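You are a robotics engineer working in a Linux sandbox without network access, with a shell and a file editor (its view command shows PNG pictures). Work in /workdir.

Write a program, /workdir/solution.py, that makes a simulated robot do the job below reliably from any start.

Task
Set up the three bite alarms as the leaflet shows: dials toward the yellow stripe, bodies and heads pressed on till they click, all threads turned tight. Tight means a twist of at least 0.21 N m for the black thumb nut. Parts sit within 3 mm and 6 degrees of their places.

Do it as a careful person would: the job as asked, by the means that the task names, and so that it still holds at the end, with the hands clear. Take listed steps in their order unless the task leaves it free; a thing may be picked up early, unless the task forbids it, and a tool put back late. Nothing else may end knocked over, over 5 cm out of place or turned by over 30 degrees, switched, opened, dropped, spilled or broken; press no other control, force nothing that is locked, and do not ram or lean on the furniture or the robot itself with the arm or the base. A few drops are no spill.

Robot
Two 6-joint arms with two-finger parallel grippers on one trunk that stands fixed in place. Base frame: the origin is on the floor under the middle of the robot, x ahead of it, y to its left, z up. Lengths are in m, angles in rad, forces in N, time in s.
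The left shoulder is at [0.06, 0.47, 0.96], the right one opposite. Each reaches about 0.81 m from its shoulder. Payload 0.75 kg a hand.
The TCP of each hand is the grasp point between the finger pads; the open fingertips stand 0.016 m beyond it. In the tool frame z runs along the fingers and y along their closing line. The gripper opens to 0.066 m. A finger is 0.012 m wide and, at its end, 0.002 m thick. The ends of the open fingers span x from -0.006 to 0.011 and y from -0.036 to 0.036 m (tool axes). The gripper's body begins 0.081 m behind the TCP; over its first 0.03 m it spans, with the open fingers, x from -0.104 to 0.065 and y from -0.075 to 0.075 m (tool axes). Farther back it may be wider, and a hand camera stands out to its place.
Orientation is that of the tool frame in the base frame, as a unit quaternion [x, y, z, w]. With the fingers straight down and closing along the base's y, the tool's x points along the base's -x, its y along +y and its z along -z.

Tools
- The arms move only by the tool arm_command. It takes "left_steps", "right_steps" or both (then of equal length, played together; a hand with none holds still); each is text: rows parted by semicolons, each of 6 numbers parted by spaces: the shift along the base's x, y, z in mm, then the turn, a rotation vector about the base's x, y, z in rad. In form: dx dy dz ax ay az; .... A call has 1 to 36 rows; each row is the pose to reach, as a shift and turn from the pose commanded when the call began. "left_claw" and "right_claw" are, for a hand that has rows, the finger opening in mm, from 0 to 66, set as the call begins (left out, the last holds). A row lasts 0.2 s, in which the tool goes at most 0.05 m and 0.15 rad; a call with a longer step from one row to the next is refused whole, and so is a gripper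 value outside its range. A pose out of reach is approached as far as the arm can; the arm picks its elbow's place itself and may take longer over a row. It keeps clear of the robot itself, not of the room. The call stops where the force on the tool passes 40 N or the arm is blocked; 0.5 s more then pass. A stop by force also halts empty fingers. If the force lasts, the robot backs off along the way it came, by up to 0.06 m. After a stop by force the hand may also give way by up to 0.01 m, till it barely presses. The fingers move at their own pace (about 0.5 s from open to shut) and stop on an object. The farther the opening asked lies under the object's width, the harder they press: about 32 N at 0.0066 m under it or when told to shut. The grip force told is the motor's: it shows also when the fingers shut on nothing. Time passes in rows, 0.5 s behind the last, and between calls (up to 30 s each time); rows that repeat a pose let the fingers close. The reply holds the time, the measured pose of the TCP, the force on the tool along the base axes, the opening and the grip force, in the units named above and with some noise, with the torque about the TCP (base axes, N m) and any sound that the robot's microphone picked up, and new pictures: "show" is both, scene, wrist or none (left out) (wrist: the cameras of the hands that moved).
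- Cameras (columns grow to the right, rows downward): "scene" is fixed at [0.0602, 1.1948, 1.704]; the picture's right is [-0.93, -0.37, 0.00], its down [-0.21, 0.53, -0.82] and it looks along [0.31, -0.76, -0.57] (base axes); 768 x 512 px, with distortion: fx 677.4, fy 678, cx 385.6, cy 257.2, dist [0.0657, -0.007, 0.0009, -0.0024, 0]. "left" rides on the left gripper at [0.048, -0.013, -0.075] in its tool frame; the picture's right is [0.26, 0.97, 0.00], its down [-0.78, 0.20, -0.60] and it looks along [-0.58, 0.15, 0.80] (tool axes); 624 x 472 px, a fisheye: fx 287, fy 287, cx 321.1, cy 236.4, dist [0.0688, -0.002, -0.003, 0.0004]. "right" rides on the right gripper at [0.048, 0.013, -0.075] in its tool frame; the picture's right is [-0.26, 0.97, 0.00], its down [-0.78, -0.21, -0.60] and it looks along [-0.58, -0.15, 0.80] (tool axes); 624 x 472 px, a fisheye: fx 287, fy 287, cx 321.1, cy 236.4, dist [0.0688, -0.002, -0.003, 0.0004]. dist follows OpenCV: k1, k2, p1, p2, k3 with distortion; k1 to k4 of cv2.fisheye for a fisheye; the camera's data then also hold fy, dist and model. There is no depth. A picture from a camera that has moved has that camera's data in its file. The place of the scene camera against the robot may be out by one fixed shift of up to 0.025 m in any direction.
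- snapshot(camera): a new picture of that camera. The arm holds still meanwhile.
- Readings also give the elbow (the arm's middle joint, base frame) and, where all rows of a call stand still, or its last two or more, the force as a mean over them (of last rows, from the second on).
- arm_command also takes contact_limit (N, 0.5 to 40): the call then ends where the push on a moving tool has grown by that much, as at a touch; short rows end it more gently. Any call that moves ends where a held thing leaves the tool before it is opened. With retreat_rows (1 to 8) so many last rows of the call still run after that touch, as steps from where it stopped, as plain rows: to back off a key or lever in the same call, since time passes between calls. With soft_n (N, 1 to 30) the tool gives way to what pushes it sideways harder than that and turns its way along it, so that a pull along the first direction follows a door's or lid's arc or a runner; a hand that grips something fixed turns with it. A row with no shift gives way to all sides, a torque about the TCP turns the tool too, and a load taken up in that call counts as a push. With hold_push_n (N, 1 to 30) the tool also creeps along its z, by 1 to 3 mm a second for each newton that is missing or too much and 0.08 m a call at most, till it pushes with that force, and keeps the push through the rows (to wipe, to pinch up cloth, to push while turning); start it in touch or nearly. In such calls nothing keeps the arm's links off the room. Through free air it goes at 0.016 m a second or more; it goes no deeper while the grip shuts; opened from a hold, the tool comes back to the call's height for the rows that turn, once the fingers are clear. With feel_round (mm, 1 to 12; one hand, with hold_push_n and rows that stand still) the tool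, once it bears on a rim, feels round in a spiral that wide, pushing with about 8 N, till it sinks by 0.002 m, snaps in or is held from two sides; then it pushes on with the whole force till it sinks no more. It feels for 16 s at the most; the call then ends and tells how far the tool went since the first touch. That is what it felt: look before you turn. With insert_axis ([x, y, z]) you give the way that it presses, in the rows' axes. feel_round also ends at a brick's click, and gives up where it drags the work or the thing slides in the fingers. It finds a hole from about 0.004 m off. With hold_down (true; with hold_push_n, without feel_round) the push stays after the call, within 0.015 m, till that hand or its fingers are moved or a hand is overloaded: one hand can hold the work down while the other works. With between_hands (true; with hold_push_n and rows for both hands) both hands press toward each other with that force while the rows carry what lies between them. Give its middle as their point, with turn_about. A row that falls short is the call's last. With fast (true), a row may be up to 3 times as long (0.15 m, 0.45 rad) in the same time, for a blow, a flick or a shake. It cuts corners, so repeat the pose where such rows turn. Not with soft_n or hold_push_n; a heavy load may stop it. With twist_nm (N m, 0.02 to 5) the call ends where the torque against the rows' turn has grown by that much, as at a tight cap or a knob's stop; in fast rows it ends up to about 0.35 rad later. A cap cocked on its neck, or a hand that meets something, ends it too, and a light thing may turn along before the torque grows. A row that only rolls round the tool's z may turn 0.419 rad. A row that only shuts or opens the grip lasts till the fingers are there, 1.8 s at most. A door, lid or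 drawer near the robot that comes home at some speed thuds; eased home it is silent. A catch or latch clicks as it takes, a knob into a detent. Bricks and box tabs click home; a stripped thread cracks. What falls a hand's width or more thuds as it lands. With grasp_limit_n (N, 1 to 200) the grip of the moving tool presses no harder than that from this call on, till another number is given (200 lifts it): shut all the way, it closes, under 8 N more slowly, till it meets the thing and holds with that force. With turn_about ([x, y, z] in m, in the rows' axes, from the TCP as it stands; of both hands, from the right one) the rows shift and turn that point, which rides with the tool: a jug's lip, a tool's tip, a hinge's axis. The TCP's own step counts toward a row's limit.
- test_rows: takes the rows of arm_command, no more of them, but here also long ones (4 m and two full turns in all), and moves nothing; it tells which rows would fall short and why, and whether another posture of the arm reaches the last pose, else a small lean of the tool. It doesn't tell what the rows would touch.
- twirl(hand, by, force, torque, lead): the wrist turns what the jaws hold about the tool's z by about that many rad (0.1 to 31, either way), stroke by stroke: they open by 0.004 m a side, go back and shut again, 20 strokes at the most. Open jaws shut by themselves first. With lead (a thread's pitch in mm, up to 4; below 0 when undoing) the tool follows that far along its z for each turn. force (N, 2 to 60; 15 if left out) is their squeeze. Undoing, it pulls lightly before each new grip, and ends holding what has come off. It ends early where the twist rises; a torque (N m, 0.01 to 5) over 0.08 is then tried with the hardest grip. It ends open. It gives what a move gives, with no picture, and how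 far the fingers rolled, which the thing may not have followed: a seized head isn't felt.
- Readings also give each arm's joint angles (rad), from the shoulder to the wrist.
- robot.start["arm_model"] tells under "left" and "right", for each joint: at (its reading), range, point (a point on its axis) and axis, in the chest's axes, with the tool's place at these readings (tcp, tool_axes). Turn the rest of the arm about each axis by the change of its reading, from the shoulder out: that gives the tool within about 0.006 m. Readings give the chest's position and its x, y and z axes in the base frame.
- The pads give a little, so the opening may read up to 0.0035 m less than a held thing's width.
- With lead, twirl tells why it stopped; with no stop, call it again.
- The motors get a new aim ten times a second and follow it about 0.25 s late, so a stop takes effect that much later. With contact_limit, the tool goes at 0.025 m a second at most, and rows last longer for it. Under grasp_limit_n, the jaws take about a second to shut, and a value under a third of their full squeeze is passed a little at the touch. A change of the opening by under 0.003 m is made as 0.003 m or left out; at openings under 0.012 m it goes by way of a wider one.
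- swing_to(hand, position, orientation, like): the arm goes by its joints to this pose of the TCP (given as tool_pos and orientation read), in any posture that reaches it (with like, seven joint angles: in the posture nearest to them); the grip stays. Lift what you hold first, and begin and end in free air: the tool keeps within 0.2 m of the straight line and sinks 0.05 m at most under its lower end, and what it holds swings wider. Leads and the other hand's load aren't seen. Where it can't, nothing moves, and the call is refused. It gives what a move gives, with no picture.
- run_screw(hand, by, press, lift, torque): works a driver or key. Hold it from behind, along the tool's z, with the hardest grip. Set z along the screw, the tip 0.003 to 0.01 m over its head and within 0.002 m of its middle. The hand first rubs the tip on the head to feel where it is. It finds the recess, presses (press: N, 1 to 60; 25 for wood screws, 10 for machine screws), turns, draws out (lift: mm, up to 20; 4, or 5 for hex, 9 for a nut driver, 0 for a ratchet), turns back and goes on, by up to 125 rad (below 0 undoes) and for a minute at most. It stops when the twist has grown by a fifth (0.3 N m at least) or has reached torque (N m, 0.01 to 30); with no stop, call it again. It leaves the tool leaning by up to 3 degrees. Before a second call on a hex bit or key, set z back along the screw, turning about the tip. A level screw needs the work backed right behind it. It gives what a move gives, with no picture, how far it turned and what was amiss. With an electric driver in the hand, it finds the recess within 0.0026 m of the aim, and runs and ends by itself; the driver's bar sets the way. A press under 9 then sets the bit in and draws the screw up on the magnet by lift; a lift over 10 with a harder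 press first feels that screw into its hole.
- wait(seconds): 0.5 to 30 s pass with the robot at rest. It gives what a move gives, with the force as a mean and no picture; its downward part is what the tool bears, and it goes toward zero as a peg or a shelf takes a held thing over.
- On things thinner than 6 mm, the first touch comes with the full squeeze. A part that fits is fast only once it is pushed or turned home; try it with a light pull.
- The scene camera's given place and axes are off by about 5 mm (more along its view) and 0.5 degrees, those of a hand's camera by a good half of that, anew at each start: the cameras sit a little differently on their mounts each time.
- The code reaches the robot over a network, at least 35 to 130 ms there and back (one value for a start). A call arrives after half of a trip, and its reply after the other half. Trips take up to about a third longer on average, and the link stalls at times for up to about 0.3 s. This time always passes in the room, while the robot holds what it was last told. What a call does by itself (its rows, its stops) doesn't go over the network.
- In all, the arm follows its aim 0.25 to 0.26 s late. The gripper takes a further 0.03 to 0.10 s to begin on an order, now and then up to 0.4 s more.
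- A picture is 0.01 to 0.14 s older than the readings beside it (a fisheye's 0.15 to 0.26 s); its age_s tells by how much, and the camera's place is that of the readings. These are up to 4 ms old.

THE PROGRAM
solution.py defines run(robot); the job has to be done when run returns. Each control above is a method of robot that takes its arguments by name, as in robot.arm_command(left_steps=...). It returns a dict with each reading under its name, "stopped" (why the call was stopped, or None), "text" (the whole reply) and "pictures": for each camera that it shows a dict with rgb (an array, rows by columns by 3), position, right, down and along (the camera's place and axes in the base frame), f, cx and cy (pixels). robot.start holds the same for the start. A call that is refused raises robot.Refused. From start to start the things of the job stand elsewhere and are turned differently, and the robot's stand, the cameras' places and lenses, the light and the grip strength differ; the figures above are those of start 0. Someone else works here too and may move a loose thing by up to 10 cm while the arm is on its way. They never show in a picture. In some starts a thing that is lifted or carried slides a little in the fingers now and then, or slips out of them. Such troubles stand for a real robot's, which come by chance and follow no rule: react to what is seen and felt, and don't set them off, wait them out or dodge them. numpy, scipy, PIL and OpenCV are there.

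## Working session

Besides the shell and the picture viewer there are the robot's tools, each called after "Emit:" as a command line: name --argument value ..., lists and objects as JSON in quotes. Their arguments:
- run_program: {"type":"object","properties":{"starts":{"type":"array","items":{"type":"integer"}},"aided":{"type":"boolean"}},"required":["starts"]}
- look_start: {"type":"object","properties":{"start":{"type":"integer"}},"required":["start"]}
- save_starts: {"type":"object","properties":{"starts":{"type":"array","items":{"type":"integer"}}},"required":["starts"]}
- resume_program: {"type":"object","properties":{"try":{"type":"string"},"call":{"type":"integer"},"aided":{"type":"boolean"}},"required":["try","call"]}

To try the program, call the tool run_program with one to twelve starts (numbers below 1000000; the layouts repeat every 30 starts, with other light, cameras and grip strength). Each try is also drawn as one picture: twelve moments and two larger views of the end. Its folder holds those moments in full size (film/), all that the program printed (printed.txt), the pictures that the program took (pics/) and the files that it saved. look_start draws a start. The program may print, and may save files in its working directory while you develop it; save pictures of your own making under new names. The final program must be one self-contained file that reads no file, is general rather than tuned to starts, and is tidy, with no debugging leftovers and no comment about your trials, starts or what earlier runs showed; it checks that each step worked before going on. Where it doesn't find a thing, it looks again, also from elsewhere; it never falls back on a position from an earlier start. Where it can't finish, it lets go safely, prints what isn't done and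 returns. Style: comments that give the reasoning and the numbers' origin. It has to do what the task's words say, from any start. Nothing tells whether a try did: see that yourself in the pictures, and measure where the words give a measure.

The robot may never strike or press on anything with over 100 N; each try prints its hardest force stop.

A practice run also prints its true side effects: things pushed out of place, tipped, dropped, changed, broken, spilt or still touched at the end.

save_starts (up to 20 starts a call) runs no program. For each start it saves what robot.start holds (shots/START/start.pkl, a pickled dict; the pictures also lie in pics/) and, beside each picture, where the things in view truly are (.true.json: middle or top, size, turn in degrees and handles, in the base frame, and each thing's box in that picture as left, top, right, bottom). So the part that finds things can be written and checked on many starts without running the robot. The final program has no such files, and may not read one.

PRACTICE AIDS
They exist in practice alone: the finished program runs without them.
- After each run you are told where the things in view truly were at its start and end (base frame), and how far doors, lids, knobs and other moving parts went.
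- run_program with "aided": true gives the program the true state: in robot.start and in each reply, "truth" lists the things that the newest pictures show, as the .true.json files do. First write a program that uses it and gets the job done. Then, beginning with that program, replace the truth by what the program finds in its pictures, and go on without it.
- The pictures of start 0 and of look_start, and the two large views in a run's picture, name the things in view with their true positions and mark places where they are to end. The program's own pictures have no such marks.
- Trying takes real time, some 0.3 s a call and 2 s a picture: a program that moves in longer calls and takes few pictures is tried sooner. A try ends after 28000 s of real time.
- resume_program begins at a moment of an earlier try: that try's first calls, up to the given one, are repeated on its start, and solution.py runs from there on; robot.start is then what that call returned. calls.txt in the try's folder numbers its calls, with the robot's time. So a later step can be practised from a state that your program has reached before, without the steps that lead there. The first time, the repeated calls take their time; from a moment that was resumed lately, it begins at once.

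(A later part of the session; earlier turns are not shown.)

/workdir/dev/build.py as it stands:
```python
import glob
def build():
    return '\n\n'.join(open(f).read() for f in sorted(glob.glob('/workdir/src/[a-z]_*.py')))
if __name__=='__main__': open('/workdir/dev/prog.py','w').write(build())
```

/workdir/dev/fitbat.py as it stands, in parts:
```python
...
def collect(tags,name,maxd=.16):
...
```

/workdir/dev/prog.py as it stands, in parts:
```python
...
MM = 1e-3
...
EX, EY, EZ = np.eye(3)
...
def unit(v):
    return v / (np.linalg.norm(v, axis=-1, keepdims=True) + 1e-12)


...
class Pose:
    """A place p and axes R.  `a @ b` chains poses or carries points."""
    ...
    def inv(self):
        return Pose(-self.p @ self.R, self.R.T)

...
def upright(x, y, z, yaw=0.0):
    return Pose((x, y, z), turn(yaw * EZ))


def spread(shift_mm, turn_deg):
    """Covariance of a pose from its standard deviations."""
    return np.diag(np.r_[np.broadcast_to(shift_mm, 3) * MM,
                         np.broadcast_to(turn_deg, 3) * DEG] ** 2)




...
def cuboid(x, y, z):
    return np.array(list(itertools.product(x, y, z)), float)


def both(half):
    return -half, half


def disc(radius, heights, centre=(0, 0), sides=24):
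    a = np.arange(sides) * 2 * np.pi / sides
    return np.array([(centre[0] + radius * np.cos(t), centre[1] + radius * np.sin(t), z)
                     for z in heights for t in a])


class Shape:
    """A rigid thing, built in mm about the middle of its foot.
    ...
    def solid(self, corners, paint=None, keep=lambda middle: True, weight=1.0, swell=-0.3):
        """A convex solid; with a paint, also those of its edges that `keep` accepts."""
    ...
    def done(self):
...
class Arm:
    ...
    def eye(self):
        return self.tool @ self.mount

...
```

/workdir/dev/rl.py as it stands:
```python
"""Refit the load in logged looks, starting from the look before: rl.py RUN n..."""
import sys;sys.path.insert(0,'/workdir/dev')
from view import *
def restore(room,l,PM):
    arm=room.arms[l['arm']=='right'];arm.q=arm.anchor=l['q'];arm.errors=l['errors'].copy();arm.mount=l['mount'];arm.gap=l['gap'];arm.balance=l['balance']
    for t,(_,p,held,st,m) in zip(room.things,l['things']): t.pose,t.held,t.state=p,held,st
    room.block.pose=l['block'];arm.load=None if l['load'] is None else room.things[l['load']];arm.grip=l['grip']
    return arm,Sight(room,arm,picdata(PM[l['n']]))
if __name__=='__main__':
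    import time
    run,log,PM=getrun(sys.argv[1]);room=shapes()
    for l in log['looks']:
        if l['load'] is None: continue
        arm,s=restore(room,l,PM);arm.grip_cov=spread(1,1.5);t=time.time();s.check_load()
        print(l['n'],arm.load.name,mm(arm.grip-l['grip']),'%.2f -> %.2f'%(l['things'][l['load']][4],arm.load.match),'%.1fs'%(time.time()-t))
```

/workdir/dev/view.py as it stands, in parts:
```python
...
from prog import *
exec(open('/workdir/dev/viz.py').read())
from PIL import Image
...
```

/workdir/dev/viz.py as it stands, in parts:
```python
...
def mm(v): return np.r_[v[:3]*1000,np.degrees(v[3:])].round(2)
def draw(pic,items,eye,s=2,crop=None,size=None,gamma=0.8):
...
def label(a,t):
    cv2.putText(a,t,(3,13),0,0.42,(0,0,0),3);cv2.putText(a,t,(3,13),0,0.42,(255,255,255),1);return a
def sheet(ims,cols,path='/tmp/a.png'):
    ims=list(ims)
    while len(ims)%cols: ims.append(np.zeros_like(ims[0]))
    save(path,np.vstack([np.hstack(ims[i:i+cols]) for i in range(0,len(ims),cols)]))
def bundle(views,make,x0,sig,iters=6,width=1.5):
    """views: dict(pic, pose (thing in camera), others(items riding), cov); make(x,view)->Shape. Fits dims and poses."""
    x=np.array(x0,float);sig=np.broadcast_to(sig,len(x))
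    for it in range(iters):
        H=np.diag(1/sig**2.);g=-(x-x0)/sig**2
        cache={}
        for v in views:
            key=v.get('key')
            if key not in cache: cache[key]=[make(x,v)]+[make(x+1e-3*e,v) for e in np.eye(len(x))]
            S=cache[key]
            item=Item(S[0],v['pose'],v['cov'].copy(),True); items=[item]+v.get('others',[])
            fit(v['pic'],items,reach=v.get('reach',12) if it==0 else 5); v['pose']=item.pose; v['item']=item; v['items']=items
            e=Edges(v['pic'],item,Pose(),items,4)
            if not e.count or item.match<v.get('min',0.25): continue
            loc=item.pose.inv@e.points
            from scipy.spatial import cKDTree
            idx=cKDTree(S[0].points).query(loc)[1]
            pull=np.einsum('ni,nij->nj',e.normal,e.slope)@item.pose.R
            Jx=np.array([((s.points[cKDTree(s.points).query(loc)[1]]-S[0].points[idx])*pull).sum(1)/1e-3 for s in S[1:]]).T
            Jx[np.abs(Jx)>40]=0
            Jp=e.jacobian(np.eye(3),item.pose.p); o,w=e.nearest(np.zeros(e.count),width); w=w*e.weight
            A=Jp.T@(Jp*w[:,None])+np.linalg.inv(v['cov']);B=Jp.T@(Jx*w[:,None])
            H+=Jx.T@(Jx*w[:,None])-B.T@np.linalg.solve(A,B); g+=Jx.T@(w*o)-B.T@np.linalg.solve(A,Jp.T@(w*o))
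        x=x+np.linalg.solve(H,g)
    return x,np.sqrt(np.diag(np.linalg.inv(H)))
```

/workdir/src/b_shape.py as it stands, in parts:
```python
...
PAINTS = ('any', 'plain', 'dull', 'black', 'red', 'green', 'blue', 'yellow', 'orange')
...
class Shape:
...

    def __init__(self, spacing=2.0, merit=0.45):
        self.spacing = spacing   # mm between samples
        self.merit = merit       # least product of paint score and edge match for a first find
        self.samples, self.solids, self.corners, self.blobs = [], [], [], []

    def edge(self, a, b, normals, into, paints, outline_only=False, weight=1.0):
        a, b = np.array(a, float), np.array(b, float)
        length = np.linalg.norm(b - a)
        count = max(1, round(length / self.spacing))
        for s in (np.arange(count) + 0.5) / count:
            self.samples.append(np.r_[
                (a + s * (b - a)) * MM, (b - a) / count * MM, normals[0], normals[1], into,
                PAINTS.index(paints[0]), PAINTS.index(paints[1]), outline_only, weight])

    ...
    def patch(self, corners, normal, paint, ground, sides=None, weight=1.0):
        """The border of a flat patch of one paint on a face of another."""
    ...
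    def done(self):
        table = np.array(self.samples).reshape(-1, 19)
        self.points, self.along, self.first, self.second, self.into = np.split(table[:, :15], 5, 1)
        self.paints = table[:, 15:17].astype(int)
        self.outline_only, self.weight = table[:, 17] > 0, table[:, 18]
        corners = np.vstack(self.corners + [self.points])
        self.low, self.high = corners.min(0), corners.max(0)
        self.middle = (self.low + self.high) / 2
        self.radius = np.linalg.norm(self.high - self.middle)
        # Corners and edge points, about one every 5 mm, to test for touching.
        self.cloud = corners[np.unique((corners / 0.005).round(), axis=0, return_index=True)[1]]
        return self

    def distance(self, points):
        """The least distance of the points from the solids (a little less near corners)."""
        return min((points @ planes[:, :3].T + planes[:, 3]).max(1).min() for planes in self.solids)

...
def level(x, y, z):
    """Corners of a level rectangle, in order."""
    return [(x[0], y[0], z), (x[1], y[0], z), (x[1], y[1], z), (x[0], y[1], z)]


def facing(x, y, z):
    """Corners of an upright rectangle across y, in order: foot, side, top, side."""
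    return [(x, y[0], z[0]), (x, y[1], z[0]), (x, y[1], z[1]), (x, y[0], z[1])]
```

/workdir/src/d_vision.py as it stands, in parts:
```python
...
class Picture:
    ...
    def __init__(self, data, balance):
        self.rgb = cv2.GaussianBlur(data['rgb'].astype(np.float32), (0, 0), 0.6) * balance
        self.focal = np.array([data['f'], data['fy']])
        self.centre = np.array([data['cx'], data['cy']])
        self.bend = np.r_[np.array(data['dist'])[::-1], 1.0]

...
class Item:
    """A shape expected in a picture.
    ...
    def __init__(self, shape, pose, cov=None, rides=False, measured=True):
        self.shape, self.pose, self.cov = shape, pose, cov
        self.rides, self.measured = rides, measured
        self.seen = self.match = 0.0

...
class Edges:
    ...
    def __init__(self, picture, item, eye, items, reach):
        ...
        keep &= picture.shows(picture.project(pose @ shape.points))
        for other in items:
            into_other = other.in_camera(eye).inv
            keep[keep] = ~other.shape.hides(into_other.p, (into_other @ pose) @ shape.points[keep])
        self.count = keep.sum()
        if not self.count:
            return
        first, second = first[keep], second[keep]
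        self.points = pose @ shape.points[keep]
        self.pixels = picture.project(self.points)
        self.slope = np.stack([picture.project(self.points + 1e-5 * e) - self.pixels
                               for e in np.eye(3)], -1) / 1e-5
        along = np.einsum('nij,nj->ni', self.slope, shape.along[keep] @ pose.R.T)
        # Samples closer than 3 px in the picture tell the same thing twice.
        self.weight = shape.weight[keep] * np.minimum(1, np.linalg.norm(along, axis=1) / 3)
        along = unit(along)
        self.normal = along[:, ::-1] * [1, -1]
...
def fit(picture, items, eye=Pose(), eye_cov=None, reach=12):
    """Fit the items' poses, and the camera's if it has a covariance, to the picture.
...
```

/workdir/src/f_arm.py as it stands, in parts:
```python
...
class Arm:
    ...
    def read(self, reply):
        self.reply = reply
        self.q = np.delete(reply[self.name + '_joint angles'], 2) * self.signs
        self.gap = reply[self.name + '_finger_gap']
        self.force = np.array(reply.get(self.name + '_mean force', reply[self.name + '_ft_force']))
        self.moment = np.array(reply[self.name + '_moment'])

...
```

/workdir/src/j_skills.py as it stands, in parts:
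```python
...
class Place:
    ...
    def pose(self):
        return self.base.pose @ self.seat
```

View /tmp/a.png

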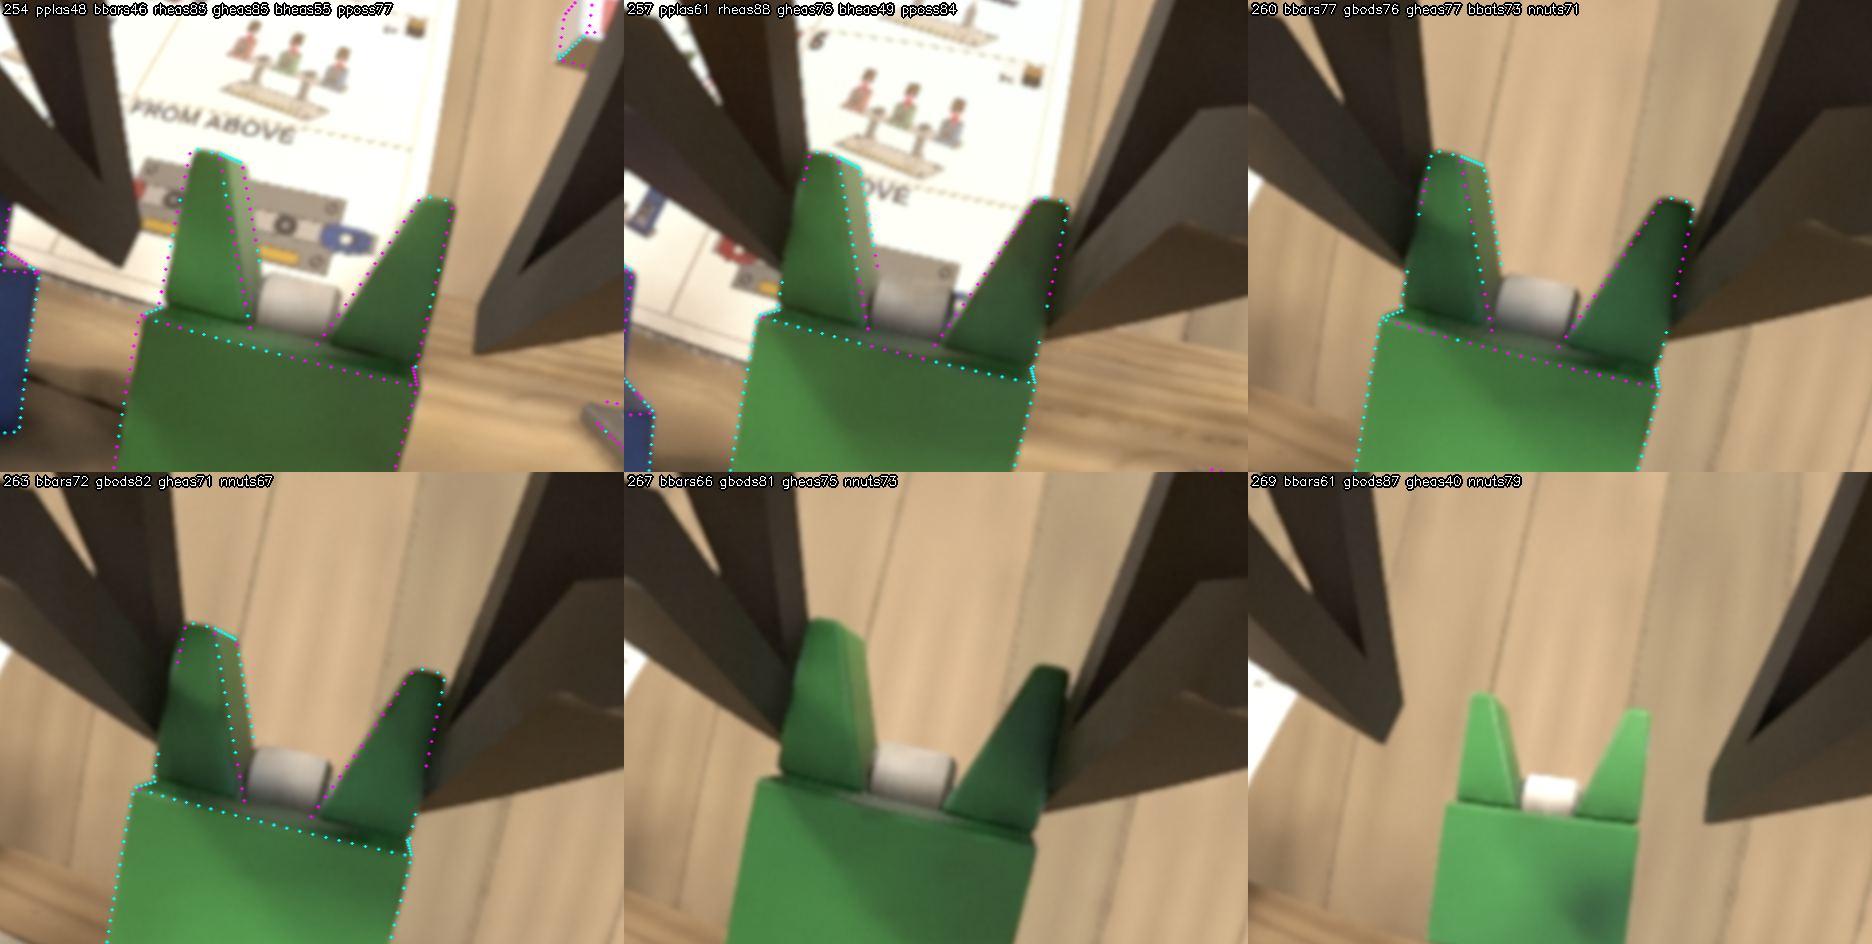

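```bash
cd /workdir; python dev/view.py 017 260:rb 263:rb 267:rb 269:rb
```

```text
(no output)
```

View /tmp/a.png

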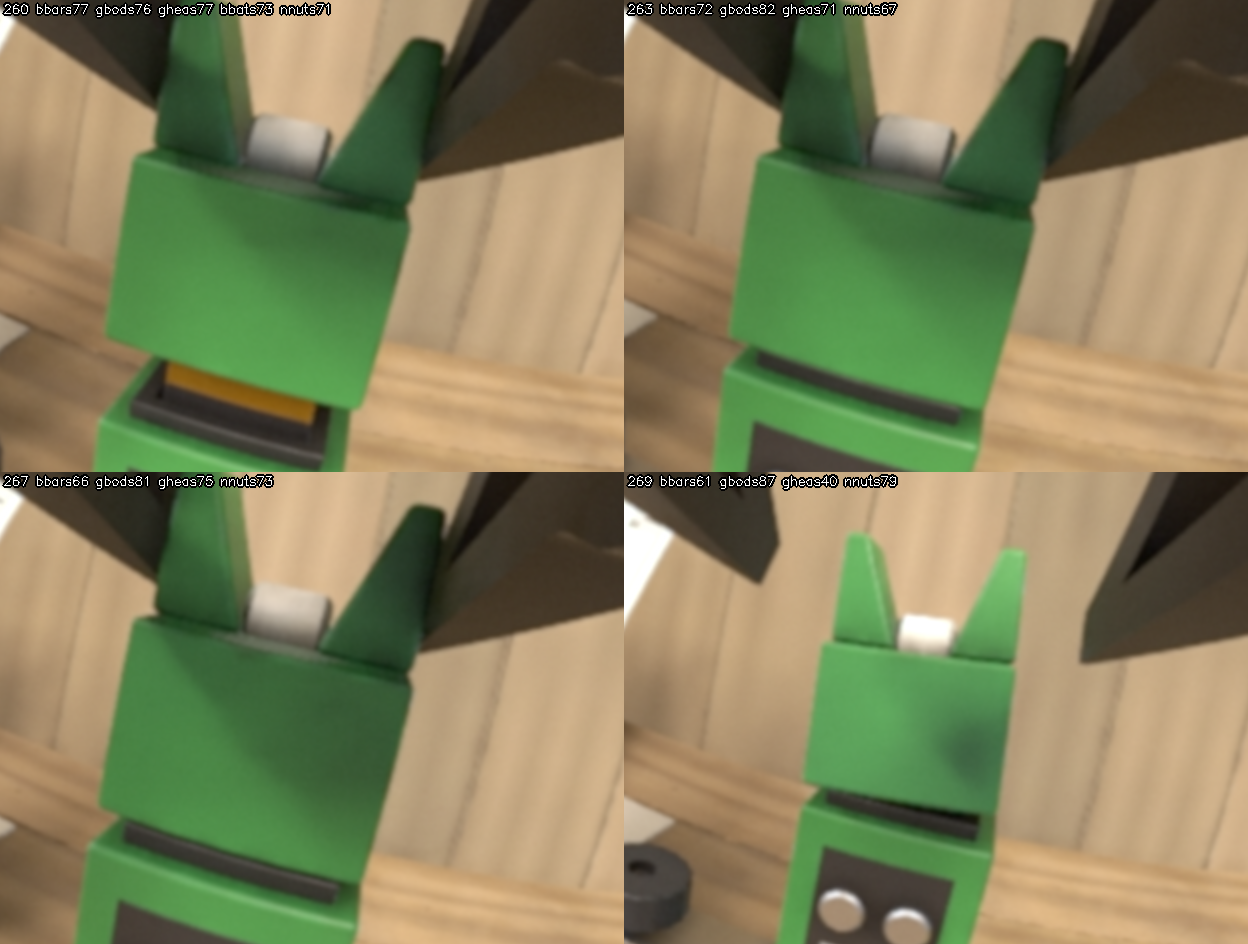

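```bash
cd /workdir; cat > dev/fithead.py <<'E'
import sys;sys.path.insert(0,'/workdir/dev')
from fitbat import *
V=[v for v in collect(['011','015','017'],'head',.2) if v['name'] not in('017 269','017 264','017 265','017 266','017 262')]
def head(x,v):
    c=v['key'];hx,hy,h,ex0,ex1,y0,y1,y2,y3,top,ry,rz,rr=x
    S=Shape(2.)
    S.solid(cuboid(both(hx),both(hy),(0,h)),c)
    for s in(-1,1):
        S.solid(np.r_[cuboid(both(ex0),(s*y0,s*y1),[h]),cuboid(both(ex1),(s*y2,s*y3),[top])],c,lambda m:m[2]>h+.1)
    S.solid(disc(rr,both(ry),sides=12)[:,[0,2,1]]+(0,0,rz),'plain',lambda m:m[2]>rz,weight=.5)
    return S.done()
x0=[16,21.8,32,8,8,6.5,22,17.5,22,60,7,38,6];sig=[1,.01,2,3,3,2,1,2,1,1,1,3,2]
x,s=bundle(V,head,x0,sig,iters=5,width=3);x,s=bundle(V,head,x,sig,iters=4);print(x,s)
for v in V:
    P=v['eye']@v['pose'];print(v['name'],v['key'],v['held'],'%.2f'%v['item'].match,mm(P-upright(*P.p[:2],0,P.yaw))[2:5],mm(P-v['eye']@v['p0']))
sheet([label(draw(v['pic'],v['items'],Pose(),crop=0,size=400),v['name']) for v in V[::max(1,len(V)//8)][:8]],4)
E
python dev/fithead.py
```

```text
[15.85 21.8  32.37  8.53  8.7   6.11 21.81 16.2  22.21 59.78  7.51 41.88  0.02] [0.05 0.01 0.06 0.06 0.08 0.06 0.05 0.06 0.06 0.07 0.67 0.15 0.18]
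017 252 green False 0.81 [0.07 0.15 2.83] [-1.49 -0.14  0.13  0.18  2.79  1.13]
017 252 blue False 0.79 [0.14 0.03 0.04] [-0.71 -0.43  0.15  0.09  0.05 -0.25]
017 253 green False 0.83 [-0.08  0.2   1.98] [-1.01 -0.46 -0.03  0.21  1.93  0.95]
017 253 blue False 0.72 [ 0.86 -0.22  0.06] [-1.7  -1.47  0.84 -0.08  0.12  0.03]
017 254 green False 0.84 [-0.13  0.15  2.14] [-1.13 -0.44 -0.1   0.15  2.08  0.86]
017 254 blue False 0.77 [ 0.64  0.62 -0.69] [-1.2  -0.77  0.6   0.82 -0.59  0.06]
017 255 green False 0.83 [-0.15  0.06  2.24] [-1.   -0.2  -0.12  0.06  2.17  0.85]
017 255 blue False 0.76 [ 0.7  0.2 -0.3] [-1.29 -0.74  0.63  0.46 -0.17  0.  ]
017 257 green True 0.73 [27.18 -0.04  2.23] [-0.03  0.23  0.1   0.39 -1.05  1.19]
017 257 blue False 0.70 [ 0.42 -0.38  0.16] [-1.01 -0.79  0.35 -0.07  0.3   0.08]
017 258 green True 0.78 [215.62   0.52  -1.26] [ 0.03  0.18  0.14  0.25 -1.23  1.06]
017 259 green True 0.76 [203.87   0.28  -1.34] [-0.9   0.11  0.01 -0.01  1.47  1.05]
017 260 green True 0.75 [201.71   0.33   1.42] [-0.66  0.16  0.06  0.2   0.72  1.09]
017 261 green True 0.71 [190.01   0.03   1.17] [-0.15  0.15  0.1   0.25 -0.87  1.1 ]
017 263 green True 0.72 [190.01  -0.07   1.21] [-0.16  0.15  0.1   0.29 -0.94  1.07]
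017 267 green True 0.79 [189.94  -0.09  -0.03] [-0.1   0.21  0.04  0.2  -0.7   1.29]
```

View /tmp/a.png

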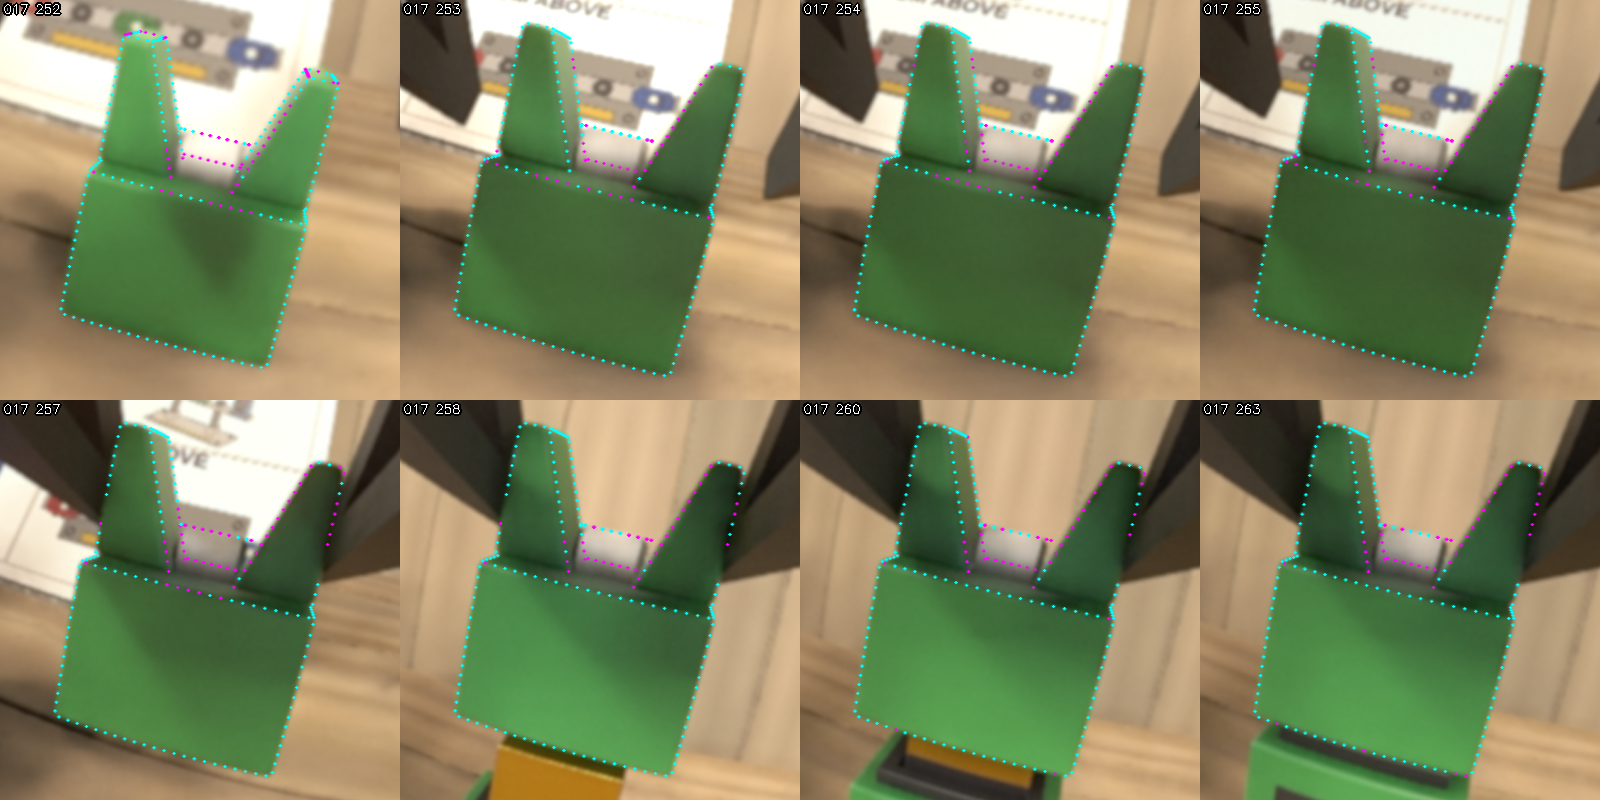

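```bash
cd /workdir; python - <<'E'
s=open('src/b_shape.py').read()
s=s.replace('''    def __init__(self, spacing=2.0, merit=0.45):
        self.spacing = spacing   # mm between samples
''','''    def __init__(self, spacing=2.0, merit=0.45, rounding=0.0):
        self.spacing = spacing   # mm between samples
        self.rounding = rounding   # radius of the solids' edges
''')
s=s.replace('''                PAINTS.index(paints[0]), PAINTS.index(paints[1]), outline_only, weight])''','''                PAINTS.index(paints[0]), PAINTS.index(paints[1]), outline_only, weight,
                self.rounding * MM * (np.dot(*normals) < 0.9)])''')
s=s.replace("reshape(-1, 19)","reshape(-1, 20)")
s=s.replace('''        self.outline_only, self.weight = table[:, 17] > 0, table[:, 18]
''','''        self.outline_only, self.weight, self.radii = table[:, 17] > 0, table[:, 18], table[:, 19:]
''')
s=s.replace('''    def distance(self, points):''','''    def contour(self, view):
        """Where the rounded edges show, seen along `view`: at the outline, else in the bend's middle."""
        both_ways = self.first + self.second
        outline = unit(np.cross(view, self.along))
        outline *= np.sign((outline * both_ways).sum(1))[:, None]
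        inner = np.minimum((view * self.first).sum(1), (view * self.second).sum(1)) > 0
        axis = -2 * both_ways / ((both_ways ** 2).sum(1, keepdims=True) + 1e-6)
        return self.points + self.radii * (axis + np.where(inner[:, None], unit(both_ways), outline))

    def distance(self, points):''')
open('src/b_shape.py','w').write(s)
s=open('src/d_vision.py').read()
s=s.replace("self.points = pose @ shape.points[keep]","self.points = pose @ shape.contour(view)[keep]")
open('src/d_vision.py','w').write(s)
s=open('dev/viz.py').read()
a=s.index("            loc=item.pose.inv@e.points");b=s.index("            Jx[np.abs(Jx)>40]=0")
s=s[:a]+'''            loc=item.pose.inv@e.points
            from scipy.spatial import cKDTree
            C=[s.contour(unit(item.pose.inv.p-s.points)) for s in S]
            pull=np.einsum('ni,nij->nj',e.normal,e.slope)@item.pose.R
            Jx=np.array([((c[cKDTree(c).query(loc)[1]]-loc)*pull).sum(1)/1e-3 for c in C[1:]]).T
'''+s[b:]
s=s.replace("            item=Item(S[0],v['pose'],v['cov'].copy(),True); items=[item]+v.get('others',[])","            v.setdefault('p0',v['pose']);item=Item(S[0],v['p0'] if v.get('stay') else v['pose'],v['cov'].copy(),True); items=[item]+v.get('others',[])")
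s=s.replace("g+=Jx.T@(w*o)-B.T@np.linalg.solve(A,Jp.T@(w*o))","g+=Jx.T@(w*o)-B.T@np.linalg.solve(A,Jp.T@(w*o)-(np.linalg.solve(v['cov'],item.pose-v['p0']) if v.get('stay') else 0))")
open('dev/viz.py','w').write(s)
E
python dev/build.py
cat > dev/fitall.py <<'E'
import sys;sys.path.insert(0,'/workdir/dev')
from fitbat import *
def head(x,v):
    c=v['key'];hx,hy,h,ex,y0,y1,y2,y3,top,r,r2=x
    S=Shape(2.,rounding=r)
    S.solid(cuboid(both(hx),both(hy),(0,h)),c)
    S.rounding=r2
    for s in(-1,1):
        S.solid(np.r_[cuboid(both(ex),(s*y0,s*y1),[h]),cuboid(both(ex),(s*y2,s*y3),[top])],c,lambda m:m[2]>h+.1,weight=.5)
    S.solid(cuboid(both(6),both(7),(h,h+11)))
    return S.done()
def body(x,v):
    c=v['key'];hx,hy,h,cx,cy,top,ix,iy,fy,f0,f1,pr,r=x
    S=Shape(2.,rounding=r)
    S.solid(cuboid(both(hx),both(hy),(0,h)),c);S.rounding=0
    S.solid(cuboid(both(cx),both(cy),(h,top)),'plain',lambda m:m[2]>top-.1,weight=.4)
    S.patch(level(both(cx),both(cy),h),EZ,'plain',c,weight=.4)
    S.patch(level(both(ix),both(iy),top),EZ,'any','plain',weight=.3)
    S.patch(facing(-hx-pr,both(fy),(f0,f1)),-EX,'plain',c)
    S.solid(cuboid((-19.5, -17.5), both(12), (37, 46)))
    return S.done()
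def battery(x,v):
    hx,hy,h,band,foot,px,py,r,r2=x
    S=Shape(2.,rounding=r)
    S.solid(cuboid(both(hx),both(hy),(band,h)),'orange',lambda m:m[2]>band+.1)
    bx,by=hx+px,hy+py;S.rounding=r2
    S.solid(cuboid(both(bx),both(by),(foot,band)),'black',lambda m:foot+.1<m[2]<band-.1)
    S.rounding=r;S.solid(cuboid(both(hx),both(hy),(0,foot)),'orange',lambda m:m[2]<.1,weight=.5)
    for s in(-1,1):
        S.patch(facing(s*bx,both(by),(foot,band)),s*EX,'black','orange',sides=(0,2))
        for z,d in((band,-1),(foot,1)): S.edge((-bx,s*by,z),(bx,s*by,z),(s*EY,s*EY),d*EZ,('black','orange'))
    S.solid(cuboid(both(4), both(11), (h, 48)))
    return S.done()
def post(x,v):
    w,h,sr,top,r=x
    S=Shape(rounding=r)
    S.solid(cuboid(both(w),both(w),(0,h)),'dull')
    S.solid(disc(sr,(h,top),sides=16),'any',lambda m:m[2]>h+1,weight=.5)
    return S.done()
def nut(x,v):
    R,z0,z1,hub,hole,r=x
    S=Shape(1.5,rounding=r)
    S.solid(disc(R,(z0,z1)),'dull');S.solid(disc(hub,(0,z0),sides=16),'black',lambda m:m[2]<z0-.1,weight=.3)
    S.patch(disc(hole,[z1],sides=10),EZ,'dull','dull',weight=.3)
    return S.done()
T=dict(head=(head,[16,22,32,8.5,6.3,22,16.5,22,60,1,1],[1,.01,2,2,2,1,2,1,1,1,1],.2),
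 body=(body,[16,22,62,12.6,17.6,66,9.7,14.1,15,8,54,.5,1],[1,.01,1,1,1,1,1,1,1,2,2,1,1],.16),
 battery=(battery,[8.7,13.1,44.5,28.3,2.8,0,0,.7,.3],[1,.01,2,2,2,.5,.5,1,1],.16),
 post=(post,[8,100,3.9,127,.5],[.01,2,1,2,1],.18),nut=(nut,[15,5,17,8,4.4,.5],[.01,2,2,2,1,1],.15))
ims=[]
for name in sys.argv[1:]:
    make,x0,sig,d=T[name]
    V=[v for v in collect(['012','013','015','016','017'] if name!='post' else ['012'],name,d) if not(name=='head' and v['name']=='017 269')]
    for v in V:
        if not v['held']:
            P=v['eye']@v['pose'];v['p0']=v['eye'].inv@upright(*P.p,P.yaw);K=np.kron(np.eye(2),v['eye'].R.T);v['cov']=K@spread(3,(.4,.4,4))@K.T;v['stay']=1
    held=[v for v in V if v['held']];V=[v for v in V if not v['held']];V=V[::len(V)//24+1]+held[::len(held)//5+1]
    x,s=bundle(V,make,x0,sig,iters=3,width=2.5);x,s=bundle(V,make,x,sig,iters=3);print(name,len(V),x,s)
    out=[]
    for v in V:
        it=Item(make(x,v),v['pose'],spread(3,4),True);fit(v['pic'],[it]+v['others'],reach=5);P=v['eye']@it.pose
        out.append('%s%s %.2f %s'%(v['name'],'h'*v['held'],it.match,mm(P-upright(*P.p,P.yaw))[3:5].round(1)))
    print(' | '.join(out))
    ims+=[label(draw(v['pic'],v['items'],Pose(),crop=0,size=400),v['name']) for v in sorted(V,key=lambda v:-v['item'].seen)[:8:4]]
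sheet(ims,4)
E
python dev/fitall.py head body battery nut
```

```text
head 13 [16.06 22.   33.06  8.61  6.31 21.84 16.24 22.04 60.27  0.26 -0.28] [0.07 0.01 0.13 0.1  0.15 0.1  0.14 0.11 0.11 0.32 0.36]
017 252 0.87 [0.3 1.3] | 017 252 0.82 [ 0.2 -0.4] | 017 253 0.87 [0.4 0.7] | 017 253 0.74 [-0.2  0. ] | 017 254 0.88 [0.2 0.9] | 017 254 0.77 [-0.3  0.2] | 017 255 0.87 [0.2 1.1] | 017 255 0.78 [ 0.2 -0.3] | 017 257 0.73 [ 0.1 -0.4] | 017 257h 0.83 [-0.1  1.2] | 017 260h 0.83 [0.3 0.5] | 017 263h 0.79 [-0.1  0.4] | 017 266h 0.85 [ 0.1 -1.1]
body 21 [15.77 22.   62.78 12.34 17.54 66.62  9.76 14.2  15.    8.43 54.58  0.78  1.15] [0.09 0.01 0.09 0.1  0.05 0.1  0.14 0.08 0.03 0.09 0.1  0.08 0.16]
015 203 0.92 [0.2 0.4] | 015 205 0.89 [-0.1 -0.3] | 015 226 0.81 [ 0.3 -0.6] | 016 244 0.78 [-0.1  1.6] | 016 246 0.84 [-0.1  1.2] | 016 248 0.82 [-0.1  1.2] | 016 250 0.81 [-0.1  1.3] | 017 243 0.79 [-0.3  0.7] | 017 245 0.79 [-0.3  0.5] | 017 247 0.78 [-0.   0.6] | 017 249 0.84 [0.1 0.2] | 017 252 0.76 [-0.8 -0.1] | 017 259 0.76 [-0.2  1.3] | 017 261 0.83 [-0.1  1.6] | 017 263 0.84 [-0.1  1.7] | 017 265 0.83 [-0.3  1. ] | 017 267 0.82 [-0.3  0.8] | 015 209h 0.89 [ 4.6 -4.1] | 015 214h 0.86 [-0.8 -3.1] | 015 218h 0.86 [-1.2 -2.4] | 015 222h 0.82 [-0.3 -1. ]
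battery 26 [ 8.63 13.11 44.54 28.45  3.07 -0.    0.02  0.37  0.71] [0.06 0.01 0.13 0.12 0.11 0.08 0.04 0.24 0.26]
012 38 0.76 [-0.1  1. ] | 012 39 0.80 [ 0.6 -0.6] | 012 41 0.75 [-0.2 -0.2] | 015 228 0.58 [-1.  -1.2] | 015 229 0.63 [-0.7 -0.8] | 015 235 0.73 [ 0.2 -0.4] | 015 237 0.92 [-0.5 -1.4] | 016 230 0.58 [-0.9 -1.2] | 016 231 0.65 [-0.7 -0.9] | 016 237 0.72 [ 0.3 -0.6] | 016 239 0.92 [ 0.  -0.7] | 016 240 0.92 [ 0.2 -0.2] | 017 230 0.50 [-0.5  0.4] | 017 231 0.54 [-0.6  0.3] | 017 237 0.60 [ 1.  -0.7] | 017 239 0.93 [-0.  -0.5] | 017 240 0.92 [ 0.1 -0.2] | 017 251 0.80 [ 0.4 -2.6] | 017 258 0.74 [ 0.4 -2.7] | 017 259 0.67 [ 0.  -0.4] | 017 260 0.70 [ 0.1 -0.2] | 015 231h 0.72 [-0.2 -0.7] | 016 242h 0.89 [-0.2 -0.4] | 016 248h 0.82 [-0.9  7. ] | 017 235h 0.61 [ 0.8 -1.9] | 017 247h 0.88 [-0.1 -0.3]
nut 21 [15.    4.55 17.28 10.    4.26  1.18] [0.01 0.37 0.37 0.43 0.07 0.1 ]
013 66 0.89 [-2.2 -0.9] | 013 75 0.81 [-1.2 -2. ] | 013 81 0.77 [-0.7  0.4] | 013 91 0.79 [-0.7  0.5] | 013 101 0.80 [-0.4  0.6] | 013 110 0.79 [-0.2  0.6] | 013 119 0.81 [-0.6  0.6] | 013 128 0.82 [-0.4  0.3] | 013 138 0.81 [-0.2  0.7] | 015 147 0.83 [-0.6  0.4] | 015 155 0.87 [-0.2  0.5] | 015 173 0.75 [-0.4  0.7] | 015 191 0.85 [-0.   1.1] | 015 201 0.80 [-0.2  0.7] | 015 217 0.83 [-0.4 -1.8] | 015 220 0.88 [-0.6 -1.3] | 015 222 0.88 [-0.5 -0.9] | 015 224 0.87 [-0.6 -0.5] | 013 69h 0.83 [-1.3 -1.3] | 013 71h 0.81 [0.2 1.6] | 013 73h 0.79 [-0.3  0.2]
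```

View /tmp/a.png

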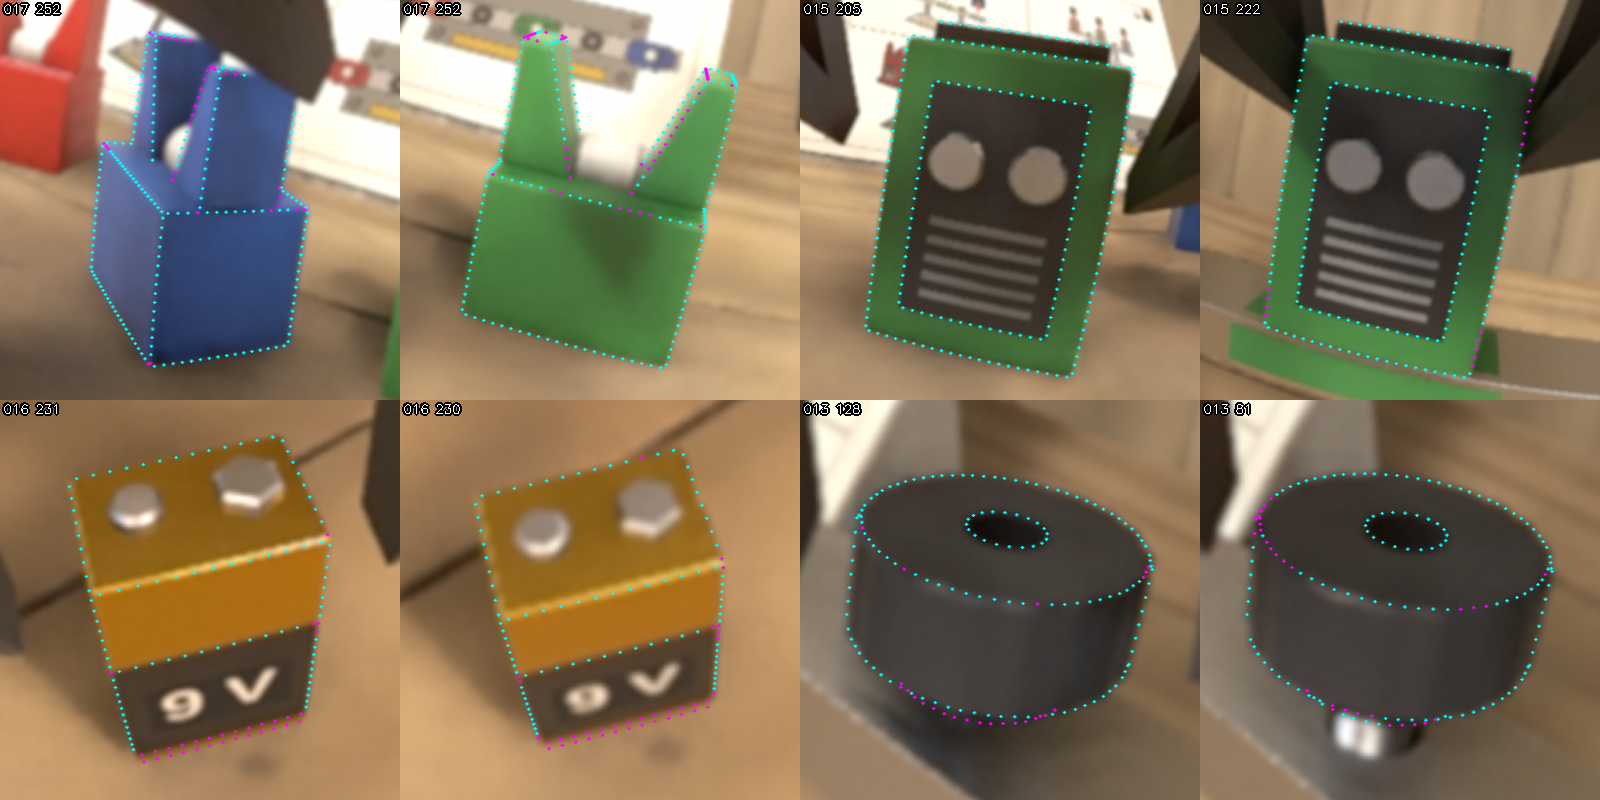

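```bash
cd /workdir; sed -i 's/\[16,22,32,8.5,6.3,22,16.5,22,60,1,1\],\[1,.01,2,2,2,1,2,1,1,1,1\]/[16,22,32,8.5,6.3,22,16.5,22,60,1,0.01],[1,.01,2,2,2,1,2,1,1,.01,.01]/' dev/fitall.py; python dev/fitall.py head post | cut -c1-900
```

```text
head 13 [16.18 22.   33.33  8.64  6.27 21.82 16.09 21.96 60.21  1.    0.01] [0.05 0.01 0.07 0.05 0.11 0.08 0.1  0.08 0.09 0.01 0.01]
017 252 0.87 [0.3 1.3] | 017 252 0.82 [ 0.2 -0.4] | 017 253 0.87 [0.4 0.7] | 017 253 0.73 [-0.3 -0. ] | 017 254 0.88 [0.3 0.9] | 017 254 0.76 [-0.4  0.1] | 017 255 0.88 [0.2 1.1] | 017 255 0.78 [ 0.  -0.4] | 017 257 0.75 [ 0.1 -0.5] | 017 257h 0.83 [-0.   1.2] | 017 260h 0.83 [0.4 0.4] | 017 263h 0.80 [-0.1  0.4] | 017 266h 0.84 [ 0.1 -1.1]
post 19 [  8.    99.6    3.92 126.71   0.32] [0.01 0.52 0.03 0.52 0.14]
012 17 0.86 [-0.4 -0.7] | 012 18 0.91 [-0.4 -0.6] | 012 20 0.88 [-0.9 -0.4] | 012 26 0.89 [-0.6 -0. ] | 012 35 0.84 [-0.  -0.5] | 012 38 0.88 [ 0.3 -0. ] | 012 47 0.98 [-0.5  0.3] | 012 55 0.86 [ 0.5 -0.8] | 012 56 0.92 [ 0.6 -0.8] | 012 57 0.92 [0.9 0.2] | 012 58 0.93 [ 0.8 -1.3] | 012 60 0.93 [ 1.3 -0.5] | 012 61 0.93 [ 0.4 -1. ] | 012 62 0.91 [-0.8 -0.6] | 012 63 0.91 [ 0.9 -0.4] | 012 20h 0.84 [-0.4  0.2] | 012 30h 0.81 [-0.5 -0.5] | 012 41h 0.82 [0.  0.3] | 012 45h 0.97 [0.2 0.5]
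```

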